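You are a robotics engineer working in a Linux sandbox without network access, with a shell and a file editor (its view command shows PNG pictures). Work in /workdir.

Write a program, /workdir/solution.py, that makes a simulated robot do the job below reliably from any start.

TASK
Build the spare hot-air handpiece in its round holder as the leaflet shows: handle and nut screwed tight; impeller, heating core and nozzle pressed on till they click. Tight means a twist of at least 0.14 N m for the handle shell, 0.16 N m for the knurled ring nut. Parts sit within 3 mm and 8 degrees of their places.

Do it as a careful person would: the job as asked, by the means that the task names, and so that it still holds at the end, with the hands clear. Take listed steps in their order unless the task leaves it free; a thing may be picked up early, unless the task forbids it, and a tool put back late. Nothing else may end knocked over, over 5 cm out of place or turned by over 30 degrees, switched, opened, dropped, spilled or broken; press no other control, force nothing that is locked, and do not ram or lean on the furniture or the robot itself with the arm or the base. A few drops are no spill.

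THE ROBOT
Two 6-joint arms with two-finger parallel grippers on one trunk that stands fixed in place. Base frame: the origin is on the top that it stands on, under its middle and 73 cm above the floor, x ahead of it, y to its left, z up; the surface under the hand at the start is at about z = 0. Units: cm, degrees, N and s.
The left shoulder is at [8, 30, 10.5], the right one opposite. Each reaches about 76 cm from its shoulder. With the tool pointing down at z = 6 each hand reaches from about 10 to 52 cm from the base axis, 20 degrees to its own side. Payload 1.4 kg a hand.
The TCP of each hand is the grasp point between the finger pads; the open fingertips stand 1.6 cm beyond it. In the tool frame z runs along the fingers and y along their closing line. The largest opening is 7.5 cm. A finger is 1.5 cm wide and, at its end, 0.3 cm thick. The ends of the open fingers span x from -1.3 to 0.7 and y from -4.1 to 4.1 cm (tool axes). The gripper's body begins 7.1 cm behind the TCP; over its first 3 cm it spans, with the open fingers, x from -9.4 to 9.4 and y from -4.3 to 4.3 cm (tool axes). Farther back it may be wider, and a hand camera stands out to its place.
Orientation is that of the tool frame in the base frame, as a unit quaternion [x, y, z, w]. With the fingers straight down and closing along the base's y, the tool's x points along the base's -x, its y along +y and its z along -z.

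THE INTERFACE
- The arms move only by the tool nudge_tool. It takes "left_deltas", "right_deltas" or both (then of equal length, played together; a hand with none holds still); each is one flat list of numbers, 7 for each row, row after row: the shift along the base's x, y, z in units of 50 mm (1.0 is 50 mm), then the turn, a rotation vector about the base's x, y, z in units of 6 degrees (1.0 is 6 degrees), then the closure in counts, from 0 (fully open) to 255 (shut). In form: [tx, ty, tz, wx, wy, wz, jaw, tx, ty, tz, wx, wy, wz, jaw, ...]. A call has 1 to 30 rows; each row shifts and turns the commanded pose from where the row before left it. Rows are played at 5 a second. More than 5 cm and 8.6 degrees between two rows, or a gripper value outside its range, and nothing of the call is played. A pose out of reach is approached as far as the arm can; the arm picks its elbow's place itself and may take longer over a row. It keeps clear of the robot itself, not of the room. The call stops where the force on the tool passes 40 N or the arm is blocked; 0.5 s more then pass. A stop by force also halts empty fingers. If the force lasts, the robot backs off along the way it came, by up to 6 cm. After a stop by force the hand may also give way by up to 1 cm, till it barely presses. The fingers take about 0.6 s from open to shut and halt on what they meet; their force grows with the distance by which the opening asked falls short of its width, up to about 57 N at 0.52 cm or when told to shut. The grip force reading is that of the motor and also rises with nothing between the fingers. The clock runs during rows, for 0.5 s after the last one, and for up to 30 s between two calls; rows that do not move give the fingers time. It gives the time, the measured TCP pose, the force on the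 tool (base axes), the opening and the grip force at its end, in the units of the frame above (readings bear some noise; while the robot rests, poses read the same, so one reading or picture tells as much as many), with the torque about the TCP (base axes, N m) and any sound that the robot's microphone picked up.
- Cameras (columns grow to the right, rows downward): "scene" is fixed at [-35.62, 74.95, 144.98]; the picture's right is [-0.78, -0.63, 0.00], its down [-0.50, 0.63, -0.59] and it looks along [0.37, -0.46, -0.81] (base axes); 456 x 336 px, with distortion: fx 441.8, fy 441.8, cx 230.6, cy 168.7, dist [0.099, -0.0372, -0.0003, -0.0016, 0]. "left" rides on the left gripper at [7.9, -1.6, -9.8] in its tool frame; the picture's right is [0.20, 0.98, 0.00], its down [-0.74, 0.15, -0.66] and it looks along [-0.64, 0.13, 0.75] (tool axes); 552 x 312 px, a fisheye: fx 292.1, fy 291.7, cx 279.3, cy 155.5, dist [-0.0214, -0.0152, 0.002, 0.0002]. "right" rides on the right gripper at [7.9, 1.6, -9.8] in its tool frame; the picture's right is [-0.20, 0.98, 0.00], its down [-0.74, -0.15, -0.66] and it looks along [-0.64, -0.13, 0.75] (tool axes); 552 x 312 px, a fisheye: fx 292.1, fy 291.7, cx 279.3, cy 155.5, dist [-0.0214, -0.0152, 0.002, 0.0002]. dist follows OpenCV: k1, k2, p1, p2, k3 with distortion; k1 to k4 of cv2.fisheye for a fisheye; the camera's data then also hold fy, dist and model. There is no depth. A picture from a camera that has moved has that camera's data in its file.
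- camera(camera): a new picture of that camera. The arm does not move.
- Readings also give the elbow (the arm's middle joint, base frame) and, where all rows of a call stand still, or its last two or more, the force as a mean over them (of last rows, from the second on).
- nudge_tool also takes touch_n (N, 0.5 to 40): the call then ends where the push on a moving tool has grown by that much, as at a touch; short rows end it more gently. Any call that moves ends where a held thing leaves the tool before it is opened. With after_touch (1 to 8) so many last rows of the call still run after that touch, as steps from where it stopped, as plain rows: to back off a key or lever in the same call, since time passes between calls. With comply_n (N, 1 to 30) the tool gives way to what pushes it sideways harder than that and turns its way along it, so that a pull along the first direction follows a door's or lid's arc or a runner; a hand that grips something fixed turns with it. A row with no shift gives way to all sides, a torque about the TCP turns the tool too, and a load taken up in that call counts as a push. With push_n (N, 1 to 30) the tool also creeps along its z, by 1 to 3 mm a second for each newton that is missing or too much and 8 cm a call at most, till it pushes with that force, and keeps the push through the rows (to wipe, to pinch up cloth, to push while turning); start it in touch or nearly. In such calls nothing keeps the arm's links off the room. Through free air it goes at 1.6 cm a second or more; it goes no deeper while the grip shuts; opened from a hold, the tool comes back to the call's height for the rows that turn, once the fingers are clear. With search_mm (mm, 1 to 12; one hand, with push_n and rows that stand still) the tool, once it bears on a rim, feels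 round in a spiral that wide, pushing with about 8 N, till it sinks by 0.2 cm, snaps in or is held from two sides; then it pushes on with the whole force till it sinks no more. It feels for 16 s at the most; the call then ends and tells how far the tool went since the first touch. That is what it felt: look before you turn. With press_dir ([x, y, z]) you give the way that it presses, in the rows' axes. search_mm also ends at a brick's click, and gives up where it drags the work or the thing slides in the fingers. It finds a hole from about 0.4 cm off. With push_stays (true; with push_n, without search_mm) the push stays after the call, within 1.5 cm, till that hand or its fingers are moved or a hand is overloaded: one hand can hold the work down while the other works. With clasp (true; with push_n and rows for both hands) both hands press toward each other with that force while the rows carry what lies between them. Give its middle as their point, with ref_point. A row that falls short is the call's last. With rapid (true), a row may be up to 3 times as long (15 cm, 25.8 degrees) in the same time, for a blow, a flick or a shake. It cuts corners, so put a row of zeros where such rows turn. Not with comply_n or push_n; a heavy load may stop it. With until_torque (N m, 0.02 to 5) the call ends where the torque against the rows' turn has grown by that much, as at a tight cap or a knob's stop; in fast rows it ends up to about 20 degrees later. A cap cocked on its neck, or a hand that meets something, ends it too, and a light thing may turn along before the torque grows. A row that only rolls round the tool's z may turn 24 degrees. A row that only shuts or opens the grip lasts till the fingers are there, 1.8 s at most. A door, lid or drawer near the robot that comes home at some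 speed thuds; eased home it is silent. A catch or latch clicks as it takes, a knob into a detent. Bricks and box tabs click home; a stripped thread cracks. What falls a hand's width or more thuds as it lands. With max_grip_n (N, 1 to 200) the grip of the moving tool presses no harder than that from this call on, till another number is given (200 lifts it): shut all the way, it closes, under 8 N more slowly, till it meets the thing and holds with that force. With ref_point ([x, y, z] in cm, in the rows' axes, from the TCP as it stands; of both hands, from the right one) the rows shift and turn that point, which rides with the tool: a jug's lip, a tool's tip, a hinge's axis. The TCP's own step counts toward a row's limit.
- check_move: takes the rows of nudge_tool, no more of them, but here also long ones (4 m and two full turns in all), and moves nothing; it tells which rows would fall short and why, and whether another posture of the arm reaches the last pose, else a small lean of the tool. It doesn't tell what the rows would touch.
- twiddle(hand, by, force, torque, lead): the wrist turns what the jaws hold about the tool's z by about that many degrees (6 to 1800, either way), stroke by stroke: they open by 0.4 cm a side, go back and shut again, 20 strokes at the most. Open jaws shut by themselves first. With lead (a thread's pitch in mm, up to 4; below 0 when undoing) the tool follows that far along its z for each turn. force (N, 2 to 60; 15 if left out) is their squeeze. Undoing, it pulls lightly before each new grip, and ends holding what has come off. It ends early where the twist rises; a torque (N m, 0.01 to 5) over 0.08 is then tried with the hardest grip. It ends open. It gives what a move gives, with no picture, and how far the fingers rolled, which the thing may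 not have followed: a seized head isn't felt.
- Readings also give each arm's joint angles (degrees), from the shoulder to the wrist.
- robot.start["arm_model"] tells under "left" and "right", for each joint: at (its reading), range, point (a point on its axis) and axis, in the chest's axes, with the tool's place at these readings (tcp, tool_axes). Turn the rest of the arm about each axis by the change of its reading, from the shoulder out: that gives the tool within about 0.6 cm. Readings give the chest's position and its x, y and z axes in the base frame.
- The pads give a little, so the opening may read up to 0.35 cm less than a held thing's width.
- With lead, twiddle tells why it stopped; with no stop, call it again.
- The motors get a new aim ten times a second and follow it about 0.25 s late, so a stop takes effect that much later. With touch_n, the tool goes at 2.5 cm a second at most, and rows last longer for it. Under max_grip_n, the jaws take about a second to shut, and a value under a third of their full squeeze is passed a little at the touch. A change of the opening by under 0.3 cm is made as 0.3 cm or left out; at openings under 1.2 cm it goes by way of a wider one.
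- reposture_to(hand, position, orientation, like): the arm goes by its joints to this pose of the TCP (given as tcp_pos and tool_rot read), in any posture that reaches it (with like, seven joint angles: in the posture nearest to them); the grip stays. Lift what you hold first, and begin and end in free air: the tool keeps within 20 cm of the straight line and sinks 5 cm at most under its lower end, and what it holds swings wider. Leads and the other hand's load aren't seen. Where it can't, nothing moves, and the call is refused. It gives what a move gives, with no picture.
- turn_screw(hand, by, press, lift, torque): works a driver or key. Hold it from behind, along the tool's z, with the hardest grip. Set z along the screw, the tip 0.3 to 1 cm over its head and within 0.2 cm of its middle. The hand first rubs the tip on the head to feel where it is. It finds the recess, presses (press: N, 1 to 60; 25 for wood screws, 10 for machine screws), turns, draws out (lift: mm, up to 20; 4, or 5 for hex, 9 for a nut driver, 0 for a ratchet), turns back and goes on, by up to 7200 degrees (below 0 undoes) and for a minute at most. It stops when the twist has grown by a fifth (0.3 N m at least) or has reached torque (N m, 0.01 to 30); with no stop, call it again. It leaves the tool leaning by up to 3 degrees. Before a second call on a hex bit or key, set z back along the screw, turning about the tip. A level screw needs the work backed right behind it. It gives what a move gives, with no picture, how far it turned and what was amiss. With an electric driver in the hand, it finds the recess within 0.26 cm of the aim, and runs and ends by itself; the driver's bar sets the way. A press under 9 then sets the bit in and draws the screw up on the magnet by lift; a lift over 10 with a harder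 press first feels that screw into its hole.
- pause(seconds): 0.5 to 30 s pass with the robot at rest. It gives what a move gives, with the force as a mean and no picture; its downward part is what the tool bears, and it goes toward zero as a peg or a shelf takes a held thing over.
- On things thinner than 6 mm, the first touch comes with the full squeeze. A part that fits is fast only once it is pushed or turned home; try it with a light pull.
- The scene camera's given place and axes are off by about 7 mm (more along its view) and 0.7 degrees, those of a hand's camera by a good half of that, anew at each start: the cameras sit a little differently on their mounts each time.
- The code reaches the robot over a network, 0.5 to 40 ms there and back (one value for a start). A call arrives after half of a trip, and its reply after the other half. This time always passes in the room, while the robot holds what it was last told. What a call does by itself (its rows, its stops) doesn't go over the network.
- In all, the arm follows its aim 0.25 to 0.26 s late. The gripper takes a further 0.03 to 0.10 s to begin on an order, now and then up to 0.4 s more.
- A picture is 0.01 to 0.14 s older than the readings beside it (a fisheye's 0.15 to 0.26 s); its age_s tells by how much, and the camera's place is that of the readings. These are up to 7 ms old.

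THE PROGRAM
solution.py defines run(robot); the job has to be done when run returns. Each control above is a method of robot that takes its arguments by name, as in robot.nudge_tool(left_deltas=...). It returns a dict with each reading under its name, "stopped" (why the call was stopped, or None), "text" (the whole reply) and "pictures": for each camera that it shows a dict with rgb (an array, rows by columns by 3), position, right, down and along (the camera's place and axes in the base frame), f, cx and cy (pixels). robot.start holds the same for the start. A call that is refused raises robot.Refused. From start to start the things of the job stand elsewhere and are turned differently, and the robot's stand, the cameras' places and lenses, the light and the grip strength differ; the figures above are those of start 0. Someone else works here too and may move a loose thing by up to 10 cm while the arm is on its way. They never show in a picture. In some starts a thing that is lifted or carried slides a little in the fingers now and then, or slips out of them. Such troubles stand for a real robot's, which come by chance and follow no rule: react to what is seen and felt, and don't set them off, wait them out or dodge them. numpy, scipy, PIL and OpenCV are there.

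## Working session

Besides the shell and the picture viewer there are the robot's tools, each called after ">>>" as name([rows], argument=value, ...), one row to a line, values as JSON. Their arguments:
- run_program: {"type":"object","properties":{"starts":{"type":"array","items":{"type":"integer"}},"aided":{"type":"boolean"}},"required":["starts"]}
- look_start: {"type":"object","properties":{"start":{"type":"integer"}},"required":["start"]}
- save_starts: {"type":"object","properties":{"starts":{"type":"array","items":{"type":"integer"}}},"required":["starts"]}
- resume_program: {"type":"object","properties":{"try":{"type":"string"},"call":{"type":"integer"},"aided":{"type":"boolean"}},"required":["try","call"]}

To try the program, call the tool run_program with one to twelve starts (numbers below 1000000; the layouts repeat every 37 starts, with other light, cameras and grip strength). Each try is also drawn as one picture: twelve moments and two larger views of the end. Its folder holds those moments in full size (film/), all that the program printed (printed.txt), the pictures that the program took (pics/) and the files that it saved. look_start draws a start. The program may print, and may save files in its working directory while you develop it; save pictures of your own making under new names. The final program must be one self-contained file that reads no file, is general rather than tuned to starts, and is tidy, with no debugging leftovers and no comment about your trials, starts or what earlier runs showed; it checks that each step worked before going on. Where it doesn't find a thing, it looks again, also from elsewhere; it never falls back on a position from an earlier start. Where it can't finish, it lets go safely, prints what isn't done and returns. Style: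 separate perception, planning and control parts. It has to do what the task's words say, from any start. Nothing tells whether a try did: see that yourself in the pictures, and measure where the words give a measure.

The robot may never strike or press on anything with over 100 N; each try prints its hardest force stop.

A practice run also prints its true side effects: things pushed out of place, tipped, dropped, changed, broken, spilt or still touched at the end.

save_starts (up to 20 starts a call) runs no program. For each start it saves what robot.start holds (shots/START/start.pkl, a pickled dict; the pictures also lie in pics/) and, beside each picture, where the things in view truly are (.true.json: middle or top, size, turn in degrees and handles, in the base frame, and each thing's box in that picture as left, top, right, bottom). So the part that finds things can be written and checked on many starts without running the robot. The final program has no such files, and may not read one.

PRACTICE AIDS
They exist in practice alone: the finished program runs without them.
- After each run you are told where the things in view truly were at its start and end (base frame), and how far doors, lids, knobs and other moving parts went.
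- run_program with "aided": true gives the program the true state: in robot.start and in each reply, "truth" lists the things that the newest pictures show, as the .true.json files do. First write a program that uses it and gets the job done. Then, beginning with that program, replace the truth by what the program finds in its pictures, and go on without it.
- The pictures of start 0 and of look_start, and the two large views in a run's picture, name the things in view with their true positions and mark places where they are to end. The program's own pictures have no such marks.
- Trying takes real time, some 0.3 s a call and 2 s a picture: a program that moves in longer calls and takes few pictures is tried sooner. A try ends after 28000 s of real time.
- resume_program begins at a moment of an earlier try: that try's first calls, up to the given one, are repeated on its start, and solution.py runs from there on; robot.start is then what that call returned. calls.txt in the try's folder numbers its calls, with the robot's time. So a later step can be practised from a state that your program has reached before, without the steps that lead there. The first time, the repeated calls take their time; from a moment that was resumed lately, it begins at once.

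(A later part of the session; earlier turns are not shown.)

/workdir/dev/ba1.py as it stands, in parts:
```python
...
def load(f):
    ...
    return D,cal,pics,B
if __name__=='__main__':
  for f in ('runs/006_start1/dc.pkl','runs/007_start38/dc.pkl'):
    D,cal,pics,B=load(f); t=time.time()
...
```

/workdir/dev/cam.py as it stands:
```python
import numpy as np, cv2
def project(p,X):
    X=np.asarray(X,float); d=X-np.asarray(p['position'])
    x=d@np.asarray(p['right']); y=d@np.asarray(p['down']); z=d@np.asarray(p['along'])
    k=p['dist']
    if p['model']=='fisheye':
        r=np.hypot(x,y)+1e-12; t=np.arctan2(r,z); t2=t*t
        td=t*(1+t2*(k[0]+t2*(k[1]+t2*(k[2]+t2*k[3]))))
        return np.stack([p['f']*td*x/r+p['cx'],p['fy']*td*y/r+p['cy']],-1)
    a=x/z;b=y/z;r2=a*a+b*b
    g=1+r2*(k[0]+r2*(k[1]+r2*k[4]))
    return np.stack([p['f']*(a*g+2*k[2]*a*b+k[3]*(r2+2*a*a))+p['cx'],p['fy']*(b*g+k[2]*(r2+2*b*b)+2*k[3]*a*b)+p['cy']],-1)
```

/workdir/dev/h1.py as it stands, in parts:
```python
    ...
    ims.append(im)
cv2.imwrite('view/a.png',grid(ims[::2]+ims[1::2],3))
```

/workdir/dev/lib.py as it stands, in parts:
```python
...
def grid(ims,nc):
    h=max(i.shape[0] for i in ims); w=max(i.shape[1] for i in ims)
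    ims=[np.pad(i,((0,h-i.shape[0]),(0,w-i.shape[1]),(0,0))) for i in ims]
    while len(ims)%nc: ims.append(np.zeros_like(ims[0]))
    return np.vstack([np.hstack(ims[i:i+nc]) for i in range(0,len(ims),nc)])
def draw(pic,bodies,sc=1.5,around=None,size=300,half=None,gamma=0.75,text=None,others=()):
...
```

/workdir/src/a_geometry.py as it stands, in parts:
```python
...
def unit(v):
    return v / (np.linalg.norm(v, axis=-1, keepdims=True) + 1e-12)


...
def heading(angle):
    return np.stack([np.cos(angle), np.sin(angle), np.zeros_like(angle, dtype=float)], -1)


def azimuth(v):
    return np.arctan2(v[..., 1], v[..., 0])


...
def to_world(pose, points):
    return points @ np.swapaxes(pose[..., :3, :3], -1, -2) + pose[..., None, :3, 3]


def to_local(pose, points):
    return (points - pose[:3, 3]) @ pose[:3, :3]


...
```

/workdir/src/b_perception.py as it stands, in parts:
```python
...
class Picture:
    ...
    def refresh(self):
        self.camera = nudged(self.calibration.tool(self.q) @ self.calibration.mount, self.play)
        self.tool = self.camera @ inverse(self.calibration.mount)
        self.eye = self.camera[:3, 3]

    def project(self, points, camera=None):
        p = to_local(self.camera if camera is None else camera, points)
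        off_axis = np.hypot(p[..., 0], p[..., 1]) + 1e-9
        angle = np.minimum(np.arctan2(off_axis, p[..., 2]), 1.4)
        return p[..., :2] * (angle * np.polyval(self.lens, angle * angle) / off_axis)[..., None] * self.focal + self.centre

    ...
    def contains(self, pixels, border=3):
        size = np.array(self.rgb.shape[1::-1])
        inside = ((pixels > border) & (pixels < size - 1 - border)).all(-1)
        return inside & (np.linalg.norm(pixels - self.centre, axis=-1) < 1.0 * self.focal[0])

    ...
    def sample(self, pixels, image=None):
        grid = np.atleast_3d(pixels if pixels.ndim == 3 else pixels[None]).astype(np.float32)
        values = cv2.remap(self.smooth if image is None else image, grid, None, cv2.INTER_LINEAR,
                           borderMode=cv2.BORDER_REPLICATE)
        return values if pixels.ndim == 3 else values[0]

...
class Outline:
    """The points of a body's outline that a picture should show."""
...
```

View /workdir/start0/pics/000_scene.png

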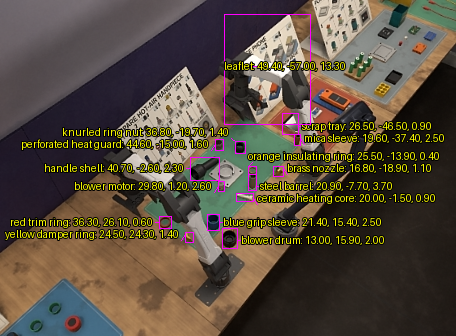

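```bash
cd /workdir; cat dev/base2.py; cat dev/kin.py; cat dev/leaf.py; cat shots/1/pics/*scene*.true.json | head -c 6000
```

```text
import numpy as np, cv2, time, pickle
np.set_printoptions(precision=2, suppress=True, linewidth=200)
class Arm:
    def __init__(s,robot,side,S):
        s.r=robot; s.side=side; s.S=S; s.jaw=0; s.K=Kin(robot.start,side)
        s.cp=s.pos; s.cR=s.rot
    @property
    def pos(s): return np.array(s.S['last'][s.side+'_tcp_pos'])
    @property
    def rot(s): return Rot.from_quat(s.S['last'][s.side+'_tool_rot'])
    @property
    def q(s): return np.array(s.S['last'][s.side+'_joint angles'])[s.K.u]
    @property
    def F(s): return np.array(s.S['last'][s.side+'_contact_force'])
    @property
    def gap(s): return s.S['last'][s.side+'_finger_gap']
    def rows(s,dp,dr,n=None,step=4.0,astep=8):
        rv=dr.as_rotvec(degrees=True)
        if n is None: n=int(max(1,np.ceil(np.linalg.norm(dp)/step),np.ceil(np.linalg.norm(rv)/astep)))
        return [list(np.asarray(dp)/n/5)+list(rv/n/6)+[s.jaw] for _ in range(n)]
    def play(s,rows,**kw):
        r=s.r.nudge_tool(**{s.side+'_deltas':[float(x) for row in rows for x in row]},**kw)
        s.S['last']=r
        return r
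    def can(s,p,R):
        q,e=s.K.ik(np.array(p,float),R.as_matrix(),s.K.at if s.side=='right' else np.array([0,25,75,80,90,0.]))
        return e<0.02 and np.all(q>s.K.rng[:,0]+1.5) and np.all(q<s.K.rng[:,1]-1.5) and q[2]>12
    def go(s,p,R=None,n=None,quiet=False,**kw):
        R=s.cR if R is None else R
        p=np.array(p,float)
        rows=s.rows(p-s.cp,R*s.cR.inv(),n=n)
        r=s.play(rows,**kw)
        s.cp=p; s.cR=R
        if not quiet: print(s.side,'go',p,'->',s.pos,'rot err',(R*s.rot.inv()).as_rotvec(degrees=True),r['stopped'],s.F,s.q)
        if r['stopped']: s.cp=s.pos; s.cR=s.rot
        return r
    def shot(s,out,tag=None):
        r=s.r.camera(camera=s.side)
        out.append(dict(side=s.side,pic=r['pictures'][s.side],truth=r.get('truth'),q=s.q,pos=s.pos,rot=s.rot.as_matrix(),gap=s.gap,tag=tag,cp=s.cp,cR=s.cR.as_matrix()))
        return out[-1]
import numpy as np
from scipy.spatial.transform import Rotation as Rot
DOWN = Rot.from_quat([0,1,0,0])
def orient(yaw=0,pitch=0,roll=0):
    return Rot.from_euler('z',yaw,degrees=True)*Rot.from_euler('y',-pitch,degrees=True)*Rot.from_euler('x',roll,degrees=True)*DOWN
def rodr(a,t):
    K=np.array([[0,-a[2],a[1]],[a[2],0,-a[0]],[-a[1],a[0],0]])
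    return np.eye(3)+np.sin(t)*K+(1-np.cos(t))*K@K
class Kin:
    def __init__(s,start,side):
        m=start['arm_model'][side]; u=[0,1,3,4,5,6]; s.u=u
        s.at=np.array(m['at'])[u]; s.rng=np.array(m['range'])[u]
        s.pt=np.array(m['point'])[u]+np.array([0,0,10.5]); s.ax=np.array(m['axis'])[u]; s.ax/=np.linalg.norm(s.ax,axis=1)[:,None]
        s.tcp=np.array(m['tcp'])+np.array([0,0,10.5]); s.R0=Rot.from_matrix(np.array(m['tool_axes']).T).as_matrix()
    def fk(s,q,full=False):
        R=np.eye(3); t=np.zeros(3); P=[];A=[]
        for i in range(6):
            P.append(R@s.pt[i]+t); A.append(R@s.ax[i])
            Ri=rodr(s.ax[i],np.radians(q[i]-s.at[i]))
            t=t+R@(s.pt[i]-Ri@s.pt[i]); R=R@Ri
        p=R@s.tcp+t; Rt=R@s.R0
        if full: return p,Rt,np.array(P),np.array(A)
        return p,Rt
    def ik(s,p,R,q0,it=60):
        q=np.array(q0,float)
        for _ in range(it):
            pp,Rt,P,A=s.fk(q,True)
            e=np.r_[p-pp,15*Rot.from_matrix(R@Rt.T).as_rotvec()]
            if np.abs(e).max()<1e-3: break
            J=np.vstack([np.cross(A,pp-P).T,15*A.T])
            dq=np.degrees(J.T@np.linalg.solve(J@J.T+0.05*np.eye(6),e))
            dq*=min(1,25/np.abs(dq).max())
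            q=np.clip(q+dq,s.rng[:,0],s.rng[:,1])
        return q,np.abs(e).max()
import sys; sys.path.insert(0,'dev')
from cam import *
import pickle
out=pickle.load(open('runs/004_start1/leaf.pkl','rb'))
tiles={}
i=0
for y in [19.9,12.9,5.9,-15,-8,-1]:
    for s in [22,13.5,6]:
        p=out[i]; i+=1
        u,v=np.meshgrid(np.linspace(5,-5,400),np.linspace(5,-5.5,420))
        Y=y+u; Sx=s+v-1
        X=np.stack([51.45+Sx*0.45-0.052*(Y-2.4),Y,Sx*0.893],-1)
        m=project(p,X).astype(np.float32)
        tiles[(y,s)]=cv2.remap(p['rgb'],m[...,0],m[...,1],cv2.INTER_LANCZOS4)
for nm,ys in (('a',[19.9,12.9,5.9]),('b',[-1,-8,-15])):
    cv2.imwrite(f'view/{nm}.png',np.vstack([np.hstack([tiles[(y,s)] for y in ys]) for s in [22,13.5,6]])[...,::-1])
{"time_s": 0.0, "things": [{"name": "blower drum", "centre": [22.8, -4.5, 2.0], "size": [5.3, 7.3, 4.0], "yaw": -167.0, "tilt": 0, "foot_top_z": [0.0, 4.0], "box": [213, 225, 241, 253]}, {"name": "blower motor", "centre": [20.3, 18.9, 2.6], "size": [2.4, 2.4, 5.2], "yaw": 133.0, "tilt": 0, "foot_top_z": [0.0, 5.2], "box": [155, 169, 166, 185]}, {"name": "yellow damper ring", "centre": [35.9, 35.8, 1.4], "size": [4.1, 4.1, 2.8], "yaw": -161.0, "tilt": 0, "foot_top_z": [0.0, 2.8], "box": [167, 107, 182, 124]}, {"name": "blue grip sleeve", "centre": [39.1, 26.5, 2.5], "size": [4.2, 4.2, 5.0], "yaw": 19.0, "tilt": 0, "foot_top_z": [0.0, 5.0], "box": [194, 114, 210, 137]}, {"name": "red trim ring", "centre": [46.1, 10.6, 0.6], "size": [4.3, 4.3, 1.2], "yaw": -169.0, "tilt": 0, "foot_top_z": [0.0, 1.2], "box": [250, 144, 266, 159]}, {"name": "mica sleeve", "centre": [28.7, 11.5, 2.5], "size": [2.0, 2.0, 5.0], "yaw": 84.0, "tilt": 0, "foot_top_z": [0.0, 5.0], "box": [200, 169, 209, 187]}, {"name": "steel barrel", "centre": [34.4, -15.0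, 3.7], "size": [3.1, 3.1, 7.4], "yaw": -25.0, "tilt": 0, "foot_top_z": [0.0, 7.4], "box": [286, 222, 301, 244]}, {"name": "orange insulating ring", "centre": [34.9, -7.2, 0.4], "size": [3.1, 3.1, 0.8], "yaw": -152.0, "tilt": 0, "foot_top_z": [0.0, 0.8], "box": [266, 212, 279, 225]}, {"name": "perforated heat guard", "centre": [12.8, -12.2, 1.6], "size": [3.3, 3.3, 3.2], "yaw": 102.0, "tilt": 0, "foot_top_z": [0.0, 3.2], "box": [202, 279, 219, 301]}, {"name": "white impeller", "centre": [40.9, -7.0, 0.7], "size": [3.8, 3.8, 1.4], "yaw": -80.0, "tilt": 0, "foot_top_z": [0.0, 1.4], "box": [282, 195, 298, 212]}, {"name": "handle shell", "centre": [20.6, 8.2, 2.3], "size": [5.6, 5.6, 13.1], "yaw": -29.0, "tilt": 98, "foot_top_z": [-1.3, 6.0], "box": [157, 193, 212, 218]}, {"name": "ceramic heating core", "centre": [40.9, 13.0, 0.9], "size": [2.0, 2.0, 6.4], "yaw": 89.0, "tilt": 94, "foot_top_z": [-0.3, 2.1], "box": [229, 146, 248, 165]}, {"name": "knurled ring nut", "centre": [42.1, -16.1, 1.4], "size": [4.2, 4.2, 2.7], "yaw": 54.0, "tilt": 0, "foot_top_z": [0.0, 2.7]}, {"name": "brass nozzle", "centre": [20.9, -18.0, 1.1], "size": [3.1, 3.1, 3.7], "yaw": 23.0, "tilt": 115, "foot_top_z": [-1.0, 3.3], "box": [248, 281, 264, 300]}, {"name": "scrap tray", "centre": [26.5, -36.5, 0.9], "size": [10.0, 8.0, 1.8], "yaw": -90.0, "tilt": 0, "foot_top_z": [0.0, 1.8], "box": [312, 311, 367, 338]}, {"name": "leaflet", "centre": [49.4, -47.0, 13.3], "size": [42.0, 19.3, 26.5], "yaw": -90.0, "tilt": 0, "foot_top_z": [0.0, 26.5], "box": [364, 180, 465, 341]}]}
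```

```bash
cd /workdir; cat > dev/sh1.py <<'EOF'
exec(open('/workdir/dev/ba1.py').read().split("if __name__")[0])
def loadba(f):
    D,cal,pics,B=load(f)
    v,pl,po=pickle.load(open(f.replace('dc.pkl','ba.pkl'),'rb'))
    for s in SIDES: cal[s].values=v[s]
    for p,x in zip(pics,pl): p.play=x; p.refresh()
    for b,x in zip(B,po): b.pose=x
    return D,cal,pics,B
if __name__=='__main__':
    D,cal,pics,B=loadba('runs/007_start38/dc.pkl')
    D2,cal2,pics2,B2=loadba('runs/006_start1/dc.pkl')
    ims=[]
    for n in sys.argv[2:]:
        c=[]
        for P,BB in ((pics,B),(pics2,B2)):
            b=[x for x in BB if x.name==n][0]
            for p in P:
                o=Outline(p,b,BB)
                if o.count>0.7*o.possible and o.count>8: c.append((np.linalg.norm(p.eye-b.middle),id(p),p,b))
        c.sort(key=lambda x:x[:2])
        for d,_,p,b in c[:5]:
            half=max(b.shape.radius,b.shape.height/2)*1.45
            ims.append(draw(p,[b] if sys.argv[1]=='1' else [],around=b.middle,half=half,size=300,text='%s %.0f'%(n,d),gamma=0.6))
    cv2.imwrite('view/a.png',grid(ims,5))
EOF
python3 dev/sh1.py 0 holder drum motor damper impeller
```

```text
(no output)
```

View /workdir/view/a.png

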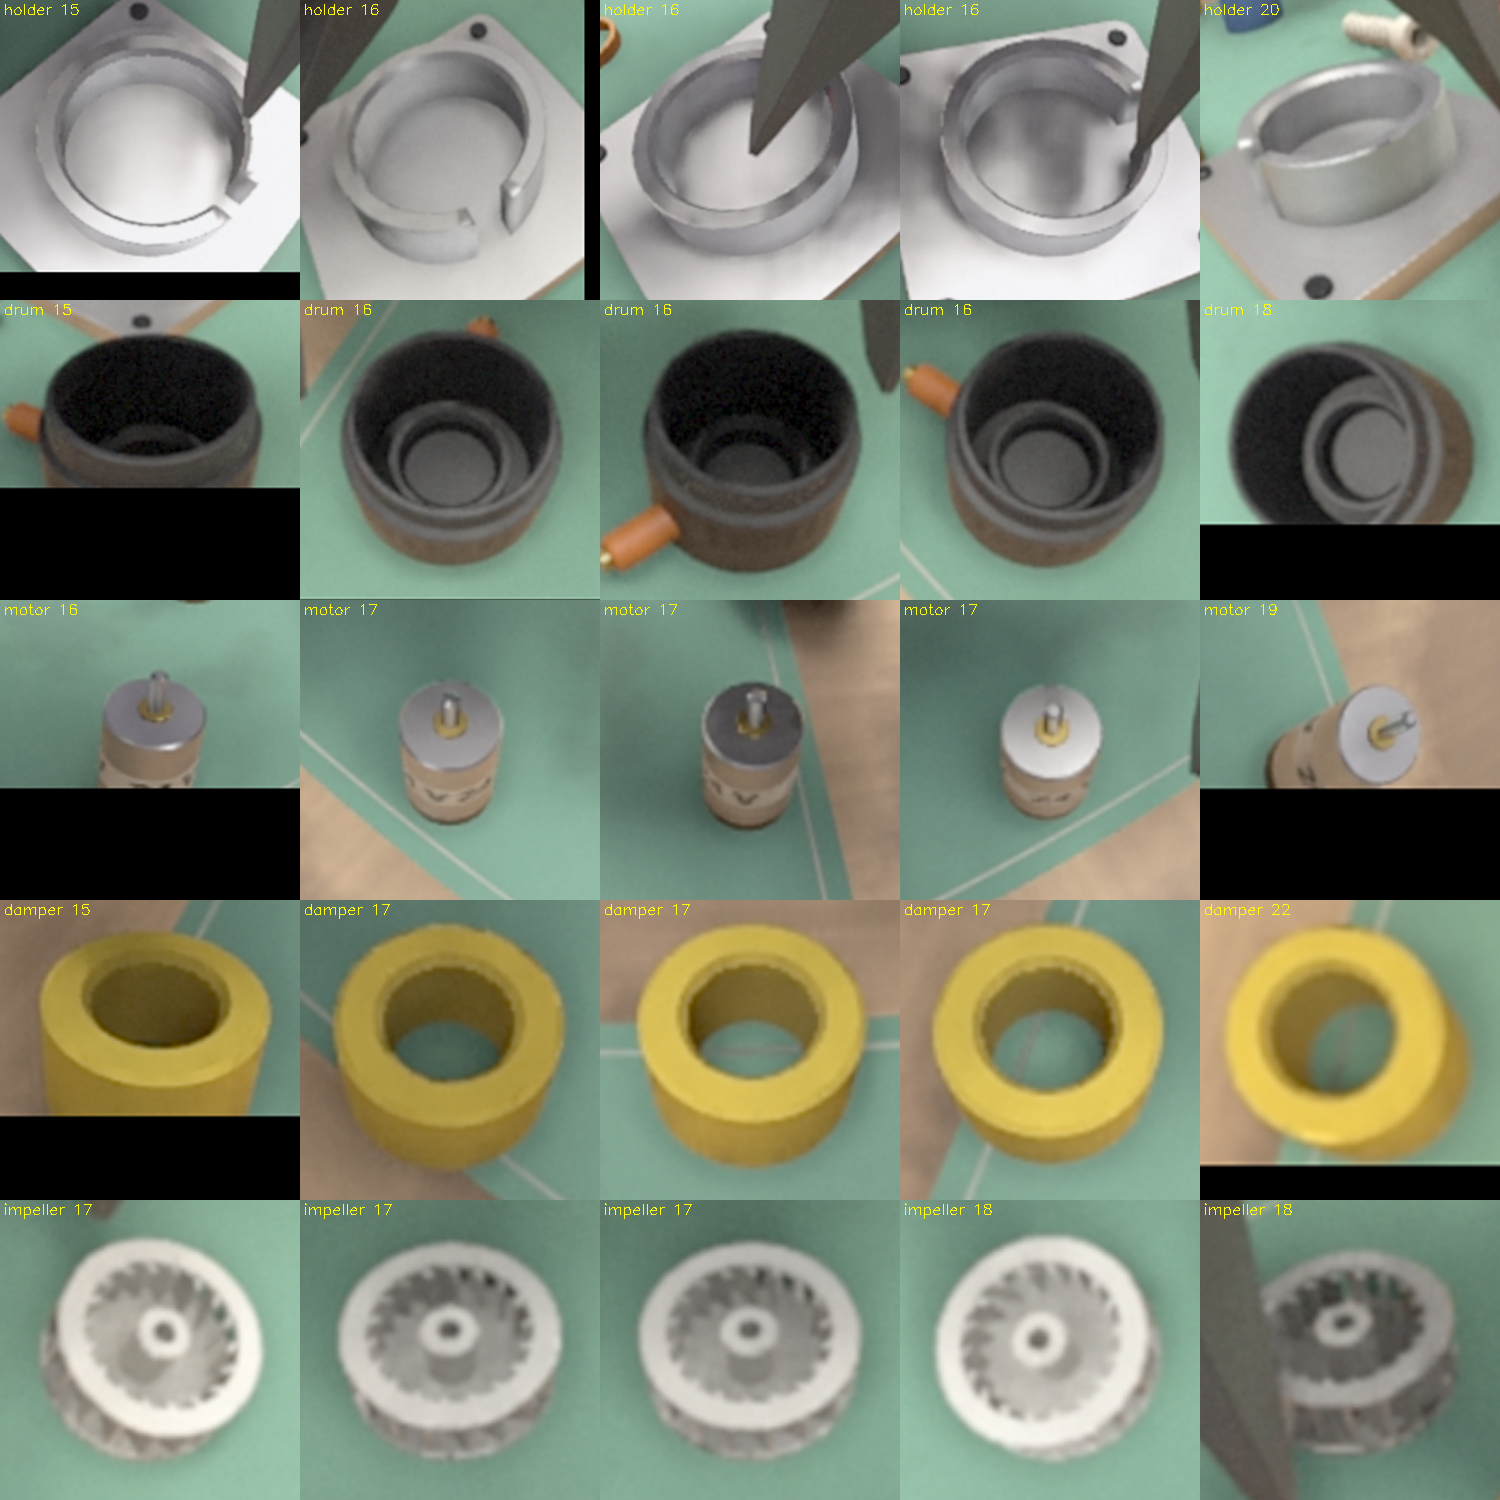

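```bash
cd /workdir; python3 dev/sh1.py 0 handle sleeve trim core mica; cp view/a.png view/b.png;  python3 dev/sh1.py 0 barrel insulator nut guard nozzle
```

```text
(no output)
```

View /workdir/view/b.png

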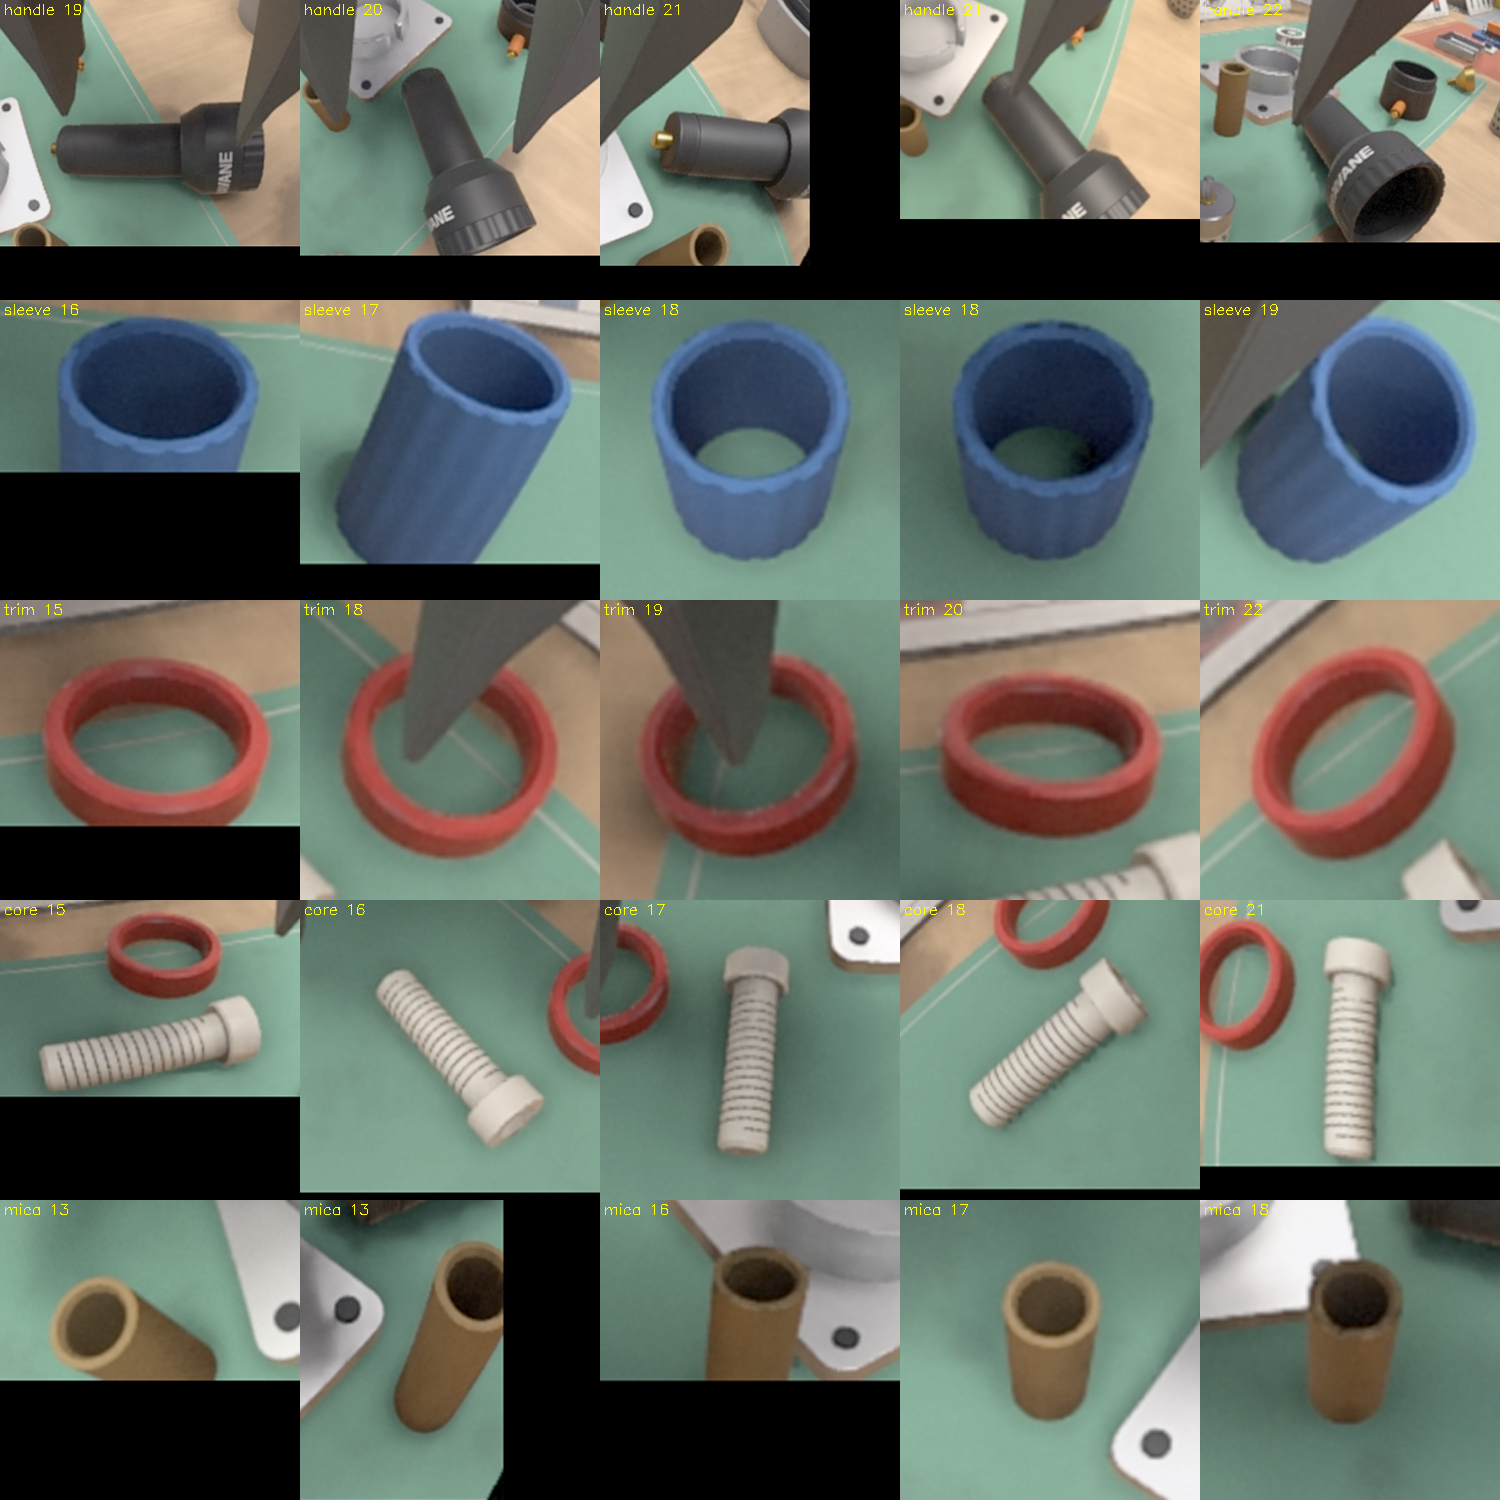

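View /workdir/view/a.png

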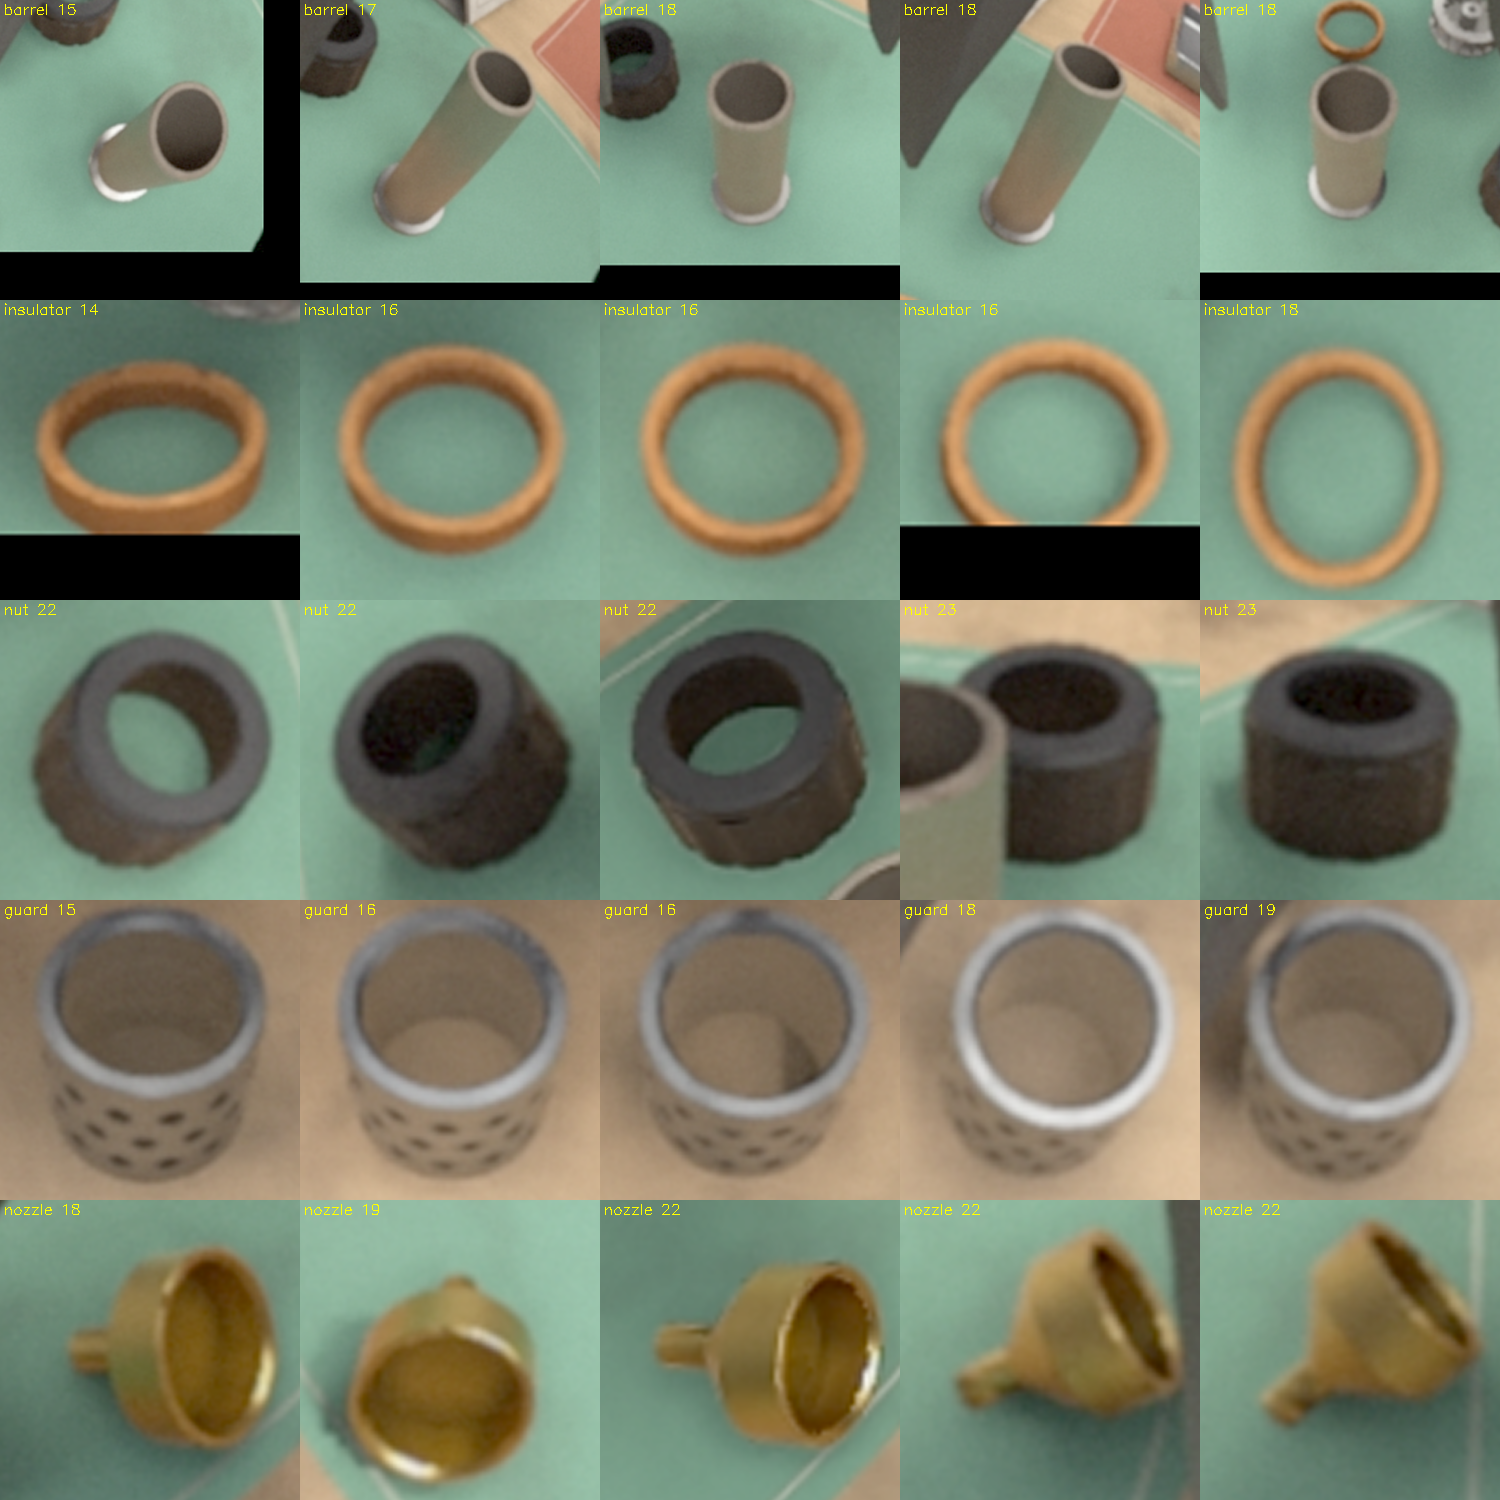

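```bash
cd /workdir; cat > dev/sh2.py <<'EOF'
exec(open('/workdir/dev/sh1.py').read().split("if __name__")[0])
def rhmap(sets,n,res=0.025):
    sh=SHAPES[n]
    rs=np.arange(0.1,sh.radius+0.5,res); hs=np.arange(-0.3,sh.height+0.4,res)
    Rr,H=np.meshgrid(rs,hs); acc=np.zeros(Rr.shape); cnt=np.zeros(Rr.shape)+1e-6; acc2=acc.copy(); cnt2=cnt.copy()
    for P,BB in sets:
        b=[x for x in BB if x.name==n][0]
        for p in P:
            d=np.linalg.norm(p.eye-b.middle)
            if d>30: continue
            o=Outline(p,b,BB)
            if o.count<0.5*o.possible or o.count<8: continue
            w=(18/d)**2
            im=cv2.GaussianBlur(p.rgb.astype('f4'),(0,0),0.5)
            def strength(X,T):
                X=to_world(b.pose,X.reshape(-1,3)).reshape(X.shape); T=T@b.pose[:3,:3].T
                u=p.project(X); al=unit(p.project(X+0.01*T)-u); nn=al[...,::-1]*(-1,1)
                g=np.linalg.norm(p.sample(u+0.5*nn,im)-p.sample(u-0.5*nn,im),axis=-1); g2=np.linalg.norm(p.sample(u+0.5*al,im)-p.sample(u-0.5*al,im),axis=-1)
                g=np.maximum(g-g2,0)/np.sqrt(p.sample(u,im).mean(-1)+25)*2.2
                return np.sqrt(g),p.contains(u)
            for a in np.arange(12)*np.pi/6+np.random.rand():
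                s=heading(np.array(a)); g,ok=strength(Rr[...,None]*s+H[...,None]*EZ,np.cross(EZ,s))
                acc+=w*g*ok; cnt+=w*ok
            e=to_local(b.pose,p.eye); 
            if np.hypot(e[0],e[1])>0.6*d:
              for sg in (1,-1):
                s=heading(azimuth(e)+sg*np.arccos(np.clip(Rr/np.hypot(e[0],e[1]),-1,1)))
                g,ok=strength(Rr[...,None]*s+H[...,None]*EZ,EZ); acc2+=w*g*ok; cnt2+=w*ok
    return rs,hs,acc/cnt,acc2/cnt2
def showmap(sets,n,sc):
    rs,hs,A,A2=rhmap(sets,n); out=[]
    for M in (A,A2):
        M=(M-M.min())/(M.max()-M.min()+1e-9)
        im=cv2.applyColorMap((M*255).astype('u1'),cv2.COLORMAP_INFERNO)
        k=sc*0.025; im=cv2.resize(im,None,fx=k,fy=k,interpolation=cv2.INTER_CUBIC)[::-1].copy()
        px=lambda r,h:(int((r-rs[0]+0.0125)*sc),int(im.shape[0]-(h-hs[0]+0.0125)*sc))
        for r in np.arange(0.5,rs[-1],0.5):
            for h in np.arange(0,hs[-1],0.5): cv2.circle(im,px(r,h),1,(255,255,255),-1)
        for pr in SHAPES[n].profiles: cv2.polylines(im,[np.array([px(*c) for c in pr])],True,(0,255,0),1)
        out.append(im)
    from scipy.ndimage import maximum_filter,gaussian_filter
    G=gaussian_filter(A,1); pk=np.argwhere((G==maximum_filter(G,7))&(G>G.min()+0.3*(G.max()-G.min())))
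    print(n,' '.join('(%.2f,%.2f:%.1f)'%(rs[j],hs[i],G[i,j]) for i,j in sorted(pk,key=lambda x:-G[tuple(x)])[:8]))
    st_=max(1,len(hs)//14)
    print('   side',' '.join('%.1f:%.2f'%(hs[i],rs[gaussian_filter(A2,1.5)[i].argmax()]) for i in range(12,len(hs)-12,st_)))
    im=np.hstack(out); cv2.putText(im,n,(3,14),0,0.5,(0,255,255),1); return im
if __name__=='__main__':
    D,cal,pics,B=loadba('runs/007_start38/dc.pkl')
    D2,cal2,pics2,B2=loadba('runs/006_start1/dc.pkl')
    sets=[(pics,B),(pics2,B2)]
    cv2.imwrite(sys.argv[1],grid([showmap(sets,n,int(sys.argv[2])) for n in sys.argv[4:]],int(sys.argv[3])))
EOF
time python3 dev/sh2.py view/a.png 70 3 holder drum motor damper impeller sleeve trim nut guard
```

```text
Traceback (most recent call last):
  File "/workdir/dev/sh2.py", line 1, in <module>
    exec(open('/workdir/dev/sh1.py').read().split("if __name__")[0])
    ~~~~^^^^^^^^^^^^^^^^^^^^^^^^^^^^^^^^^^^^^^^^^^^^^^^^^^^^^^^^^^^^
  File "<string>", line 1
    exec(open('/workdir/dev/ba1.py').read().split("
                                                  ^
SyntaxError: unterminated string literal (detected at line 1)

real	0m0.034s
user	0m0.030s
sys	0m0.004s
```

View /workdir/view/a.png

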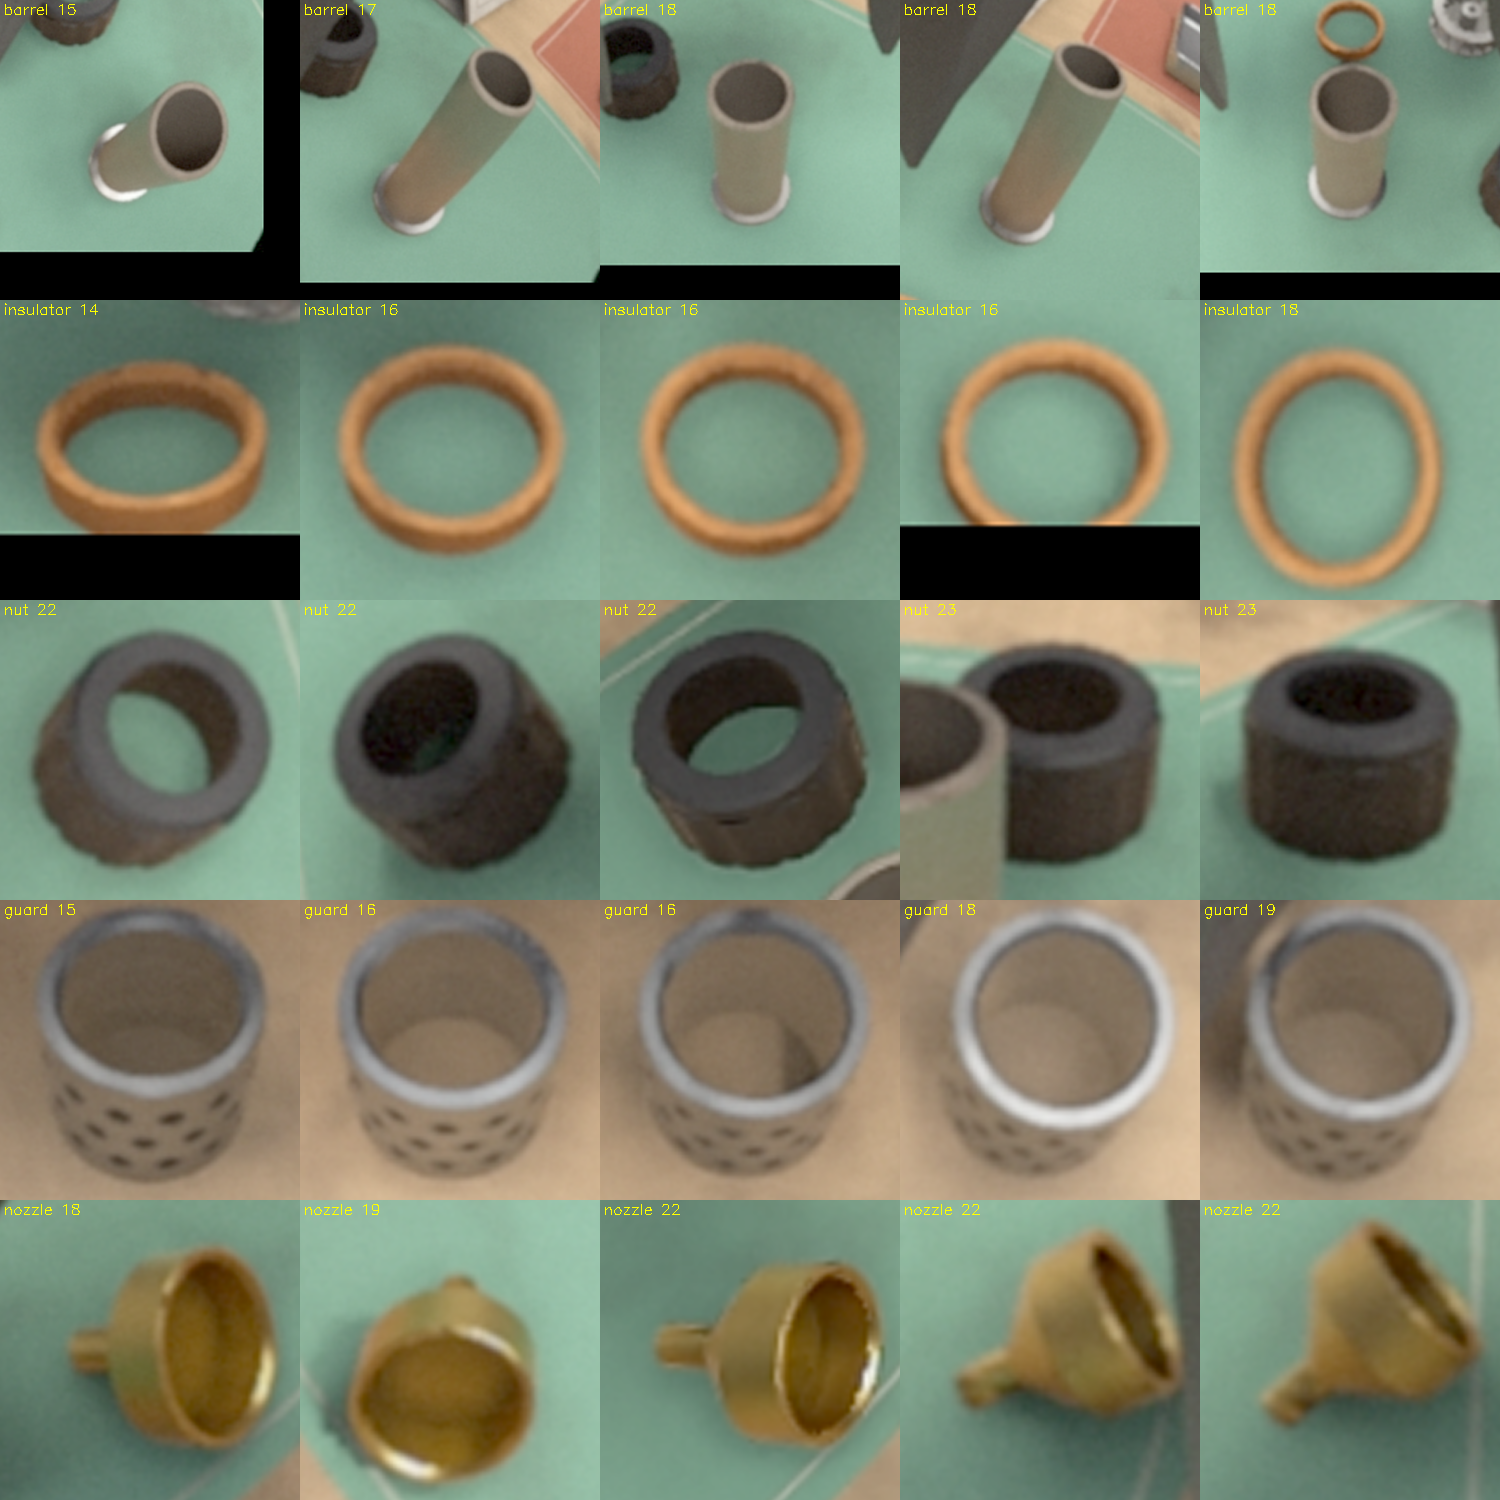

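```bash
cd /workdir; cat >> dev/lib.py <<'EOF'
def include(f):
    exec(compile(open('/workdir/dev/'+f).read().split("\nif __name__")[0],f,'exec'),globals())
EOF
sed -i '1s/.*/exec(open("\/workdir\/dev\/lib.py").read()); include("ba1.py")/' dev/sh1.py
sed -i '1s/.*/exec(open("\/workdir\/dev\/lib.py").read()); include("sh1.py")/' dev/sh2.py
time python3 dev/sh2.py view/a.png 70 3 holder drum motor damper impeller sleeve trim nut guard
```

```text
holder (2.87,2.83:1.5) (2.72,2.58:1.4) (3.37,2.78:1.2) (2.67,0.90:1.1) (3.22,2.35:1.1) (3.10,2.45:1.1) (3.40,0.88:1.1) (2.90,0.58:1.0)
   side 0.0:3.27 0.2:3.32 0.5:3.35 0.7:3.37 0.9:3.37 1.1:3.40 1.4:3.40 1.6:3.40 1.8:3.40 2.0:3.42 2.3:2.80 2.5:2.82
drum (2.25,4.08:2.4) (2.37,3.93:2.2) (2.70,3.18:1.4) (2.70,0.25:1.4) (1.55,1.55:1.0) (1.32,1.70:1.0) (1.17,0.63:1.0) (1.37,1.38:1.0)
   side 0.0:2.62 0.3:2.62 0.7:2.62 1.0:2.62 1.3:2.62 1.6:2.65 2.0:2.65 2.3:2.65 2.6:2.65 2.9:2.65 3.3:2.65 3.6:2.57 3.9:2.42
motor (1.15,3.95:1.9) (0.42,4.00:1.4) (1.22,0.18:1.4) (1.20,0.63:1.2) (0.20,5.13:1.2) (0.17,4.13:1.2) (0.20,4.80:0.9) (1.25,2.98:0.8)
   side 0.0:1.25 0.4:1.30 0.8:1.20 1.2:1.15 1.6:1.20 2.0:1.22 2.4:1.20 2.8:1.17 3.2:1.20 3.6:1.20 4.0:1.15 4.4:0.17 4.8:0.20 5.2:0.20
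damper (1.20,2.68:2.4) (1.32,2.90:2.2) (2.10,2.75:2.1) (2.15,0.53:1.1) (2.20,1.03:1.0) (0.80,1.25:1.0) (1.92,2.00:1.0) (0.77,1.40:1.0)
   side 0.0:2.10 0.3:2.12 0.5:2.12 0.8:2.12 1.0:2.10 1.3:2.10 1.5:2.10 1.8:2.12 2.0:2.12 2.3:2.10 2.5:2.10 2.8:1.32
impeller (0.17,1.40:2.8) (1.95,1.40:2.8) (0.50,1.40:2.6) (1.47,1.40:2.3) (2.00,0.38:1.2) (2.00,0.18:1.2)
   side 0.0:2.00 0.2:1.77 0.3:1.80 0.5:1.87 0.6:1.90 0.8:1.90 0.9:1.92 1.1:1.92 1.2:1.42 1.4:0.52
sleeve (1.70,4.88:2.2) (1.80,5.03:2.2) (2.10,4.95:1.8) (2.10,0.10:1.3)
   side 0.0:2.12 0.4:2.12 0.8:2.12 1.2:2.12 1.6:2.12 2.0:2.12 2.4:2.10 2.8:2.12 3.2:2.10 3.6:2.10 4.0:2.10 4.4:2.12 4.8:1.75
trim (1.82,1.23:2.0) (2.20,1.05:1.9) (2.10,-0.10:1.7) (2.30,0.28:1.6) (1.55,0.45:1.6) (0.87,0.13:0.9)
   side 0.0:2.20 0.1:2.20 0.3:2.22 0.4:2.22 0.5:2.22 0.6:2.22 0.8:2.22 0.9:2.22 1.0:2.22 1.1:1.80 1.3:1.82
nut (2.07,2.60:1.9) (1.32,2.73:1.9) (2.05,-0.07:1.5) (1.62,3.08:1.2) (1.80,2.25:1.0) (2.22,1.38:0.9) (2.57,1.30:0.9) (0.82,1.58:0.8)
   side 0.0:2.12 0.2:2.12 0.5:2.12 0.7:2.12 0.9:2.12 1.1:2.15 1.4:2.12 1.6:2.15 1.8:2.15 2.0:2.17 2.3:2.15 2.5:2.15 2.7:1.30
guard (1.40,3.23:2.4) (1.67,3.18:2.0) (1.52,2.83:1.8) (1.77,2.45:1.2) (1.57,-0.30:1.1) (1.67,0.03:1.1) (1.70,0.18:1.1)
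   side 0.0:1.65 0.3:1.67 0.6:1.67 0.8:1.67 1.1:1.70 1.4:1.62 1.7:1.65 1.9:1.67 2.2:1.70 2.5:1.70 2.8:1.32 3.0:1.35
real	0m13.845s
user	0m13.664s
sys	0m0.368s
```

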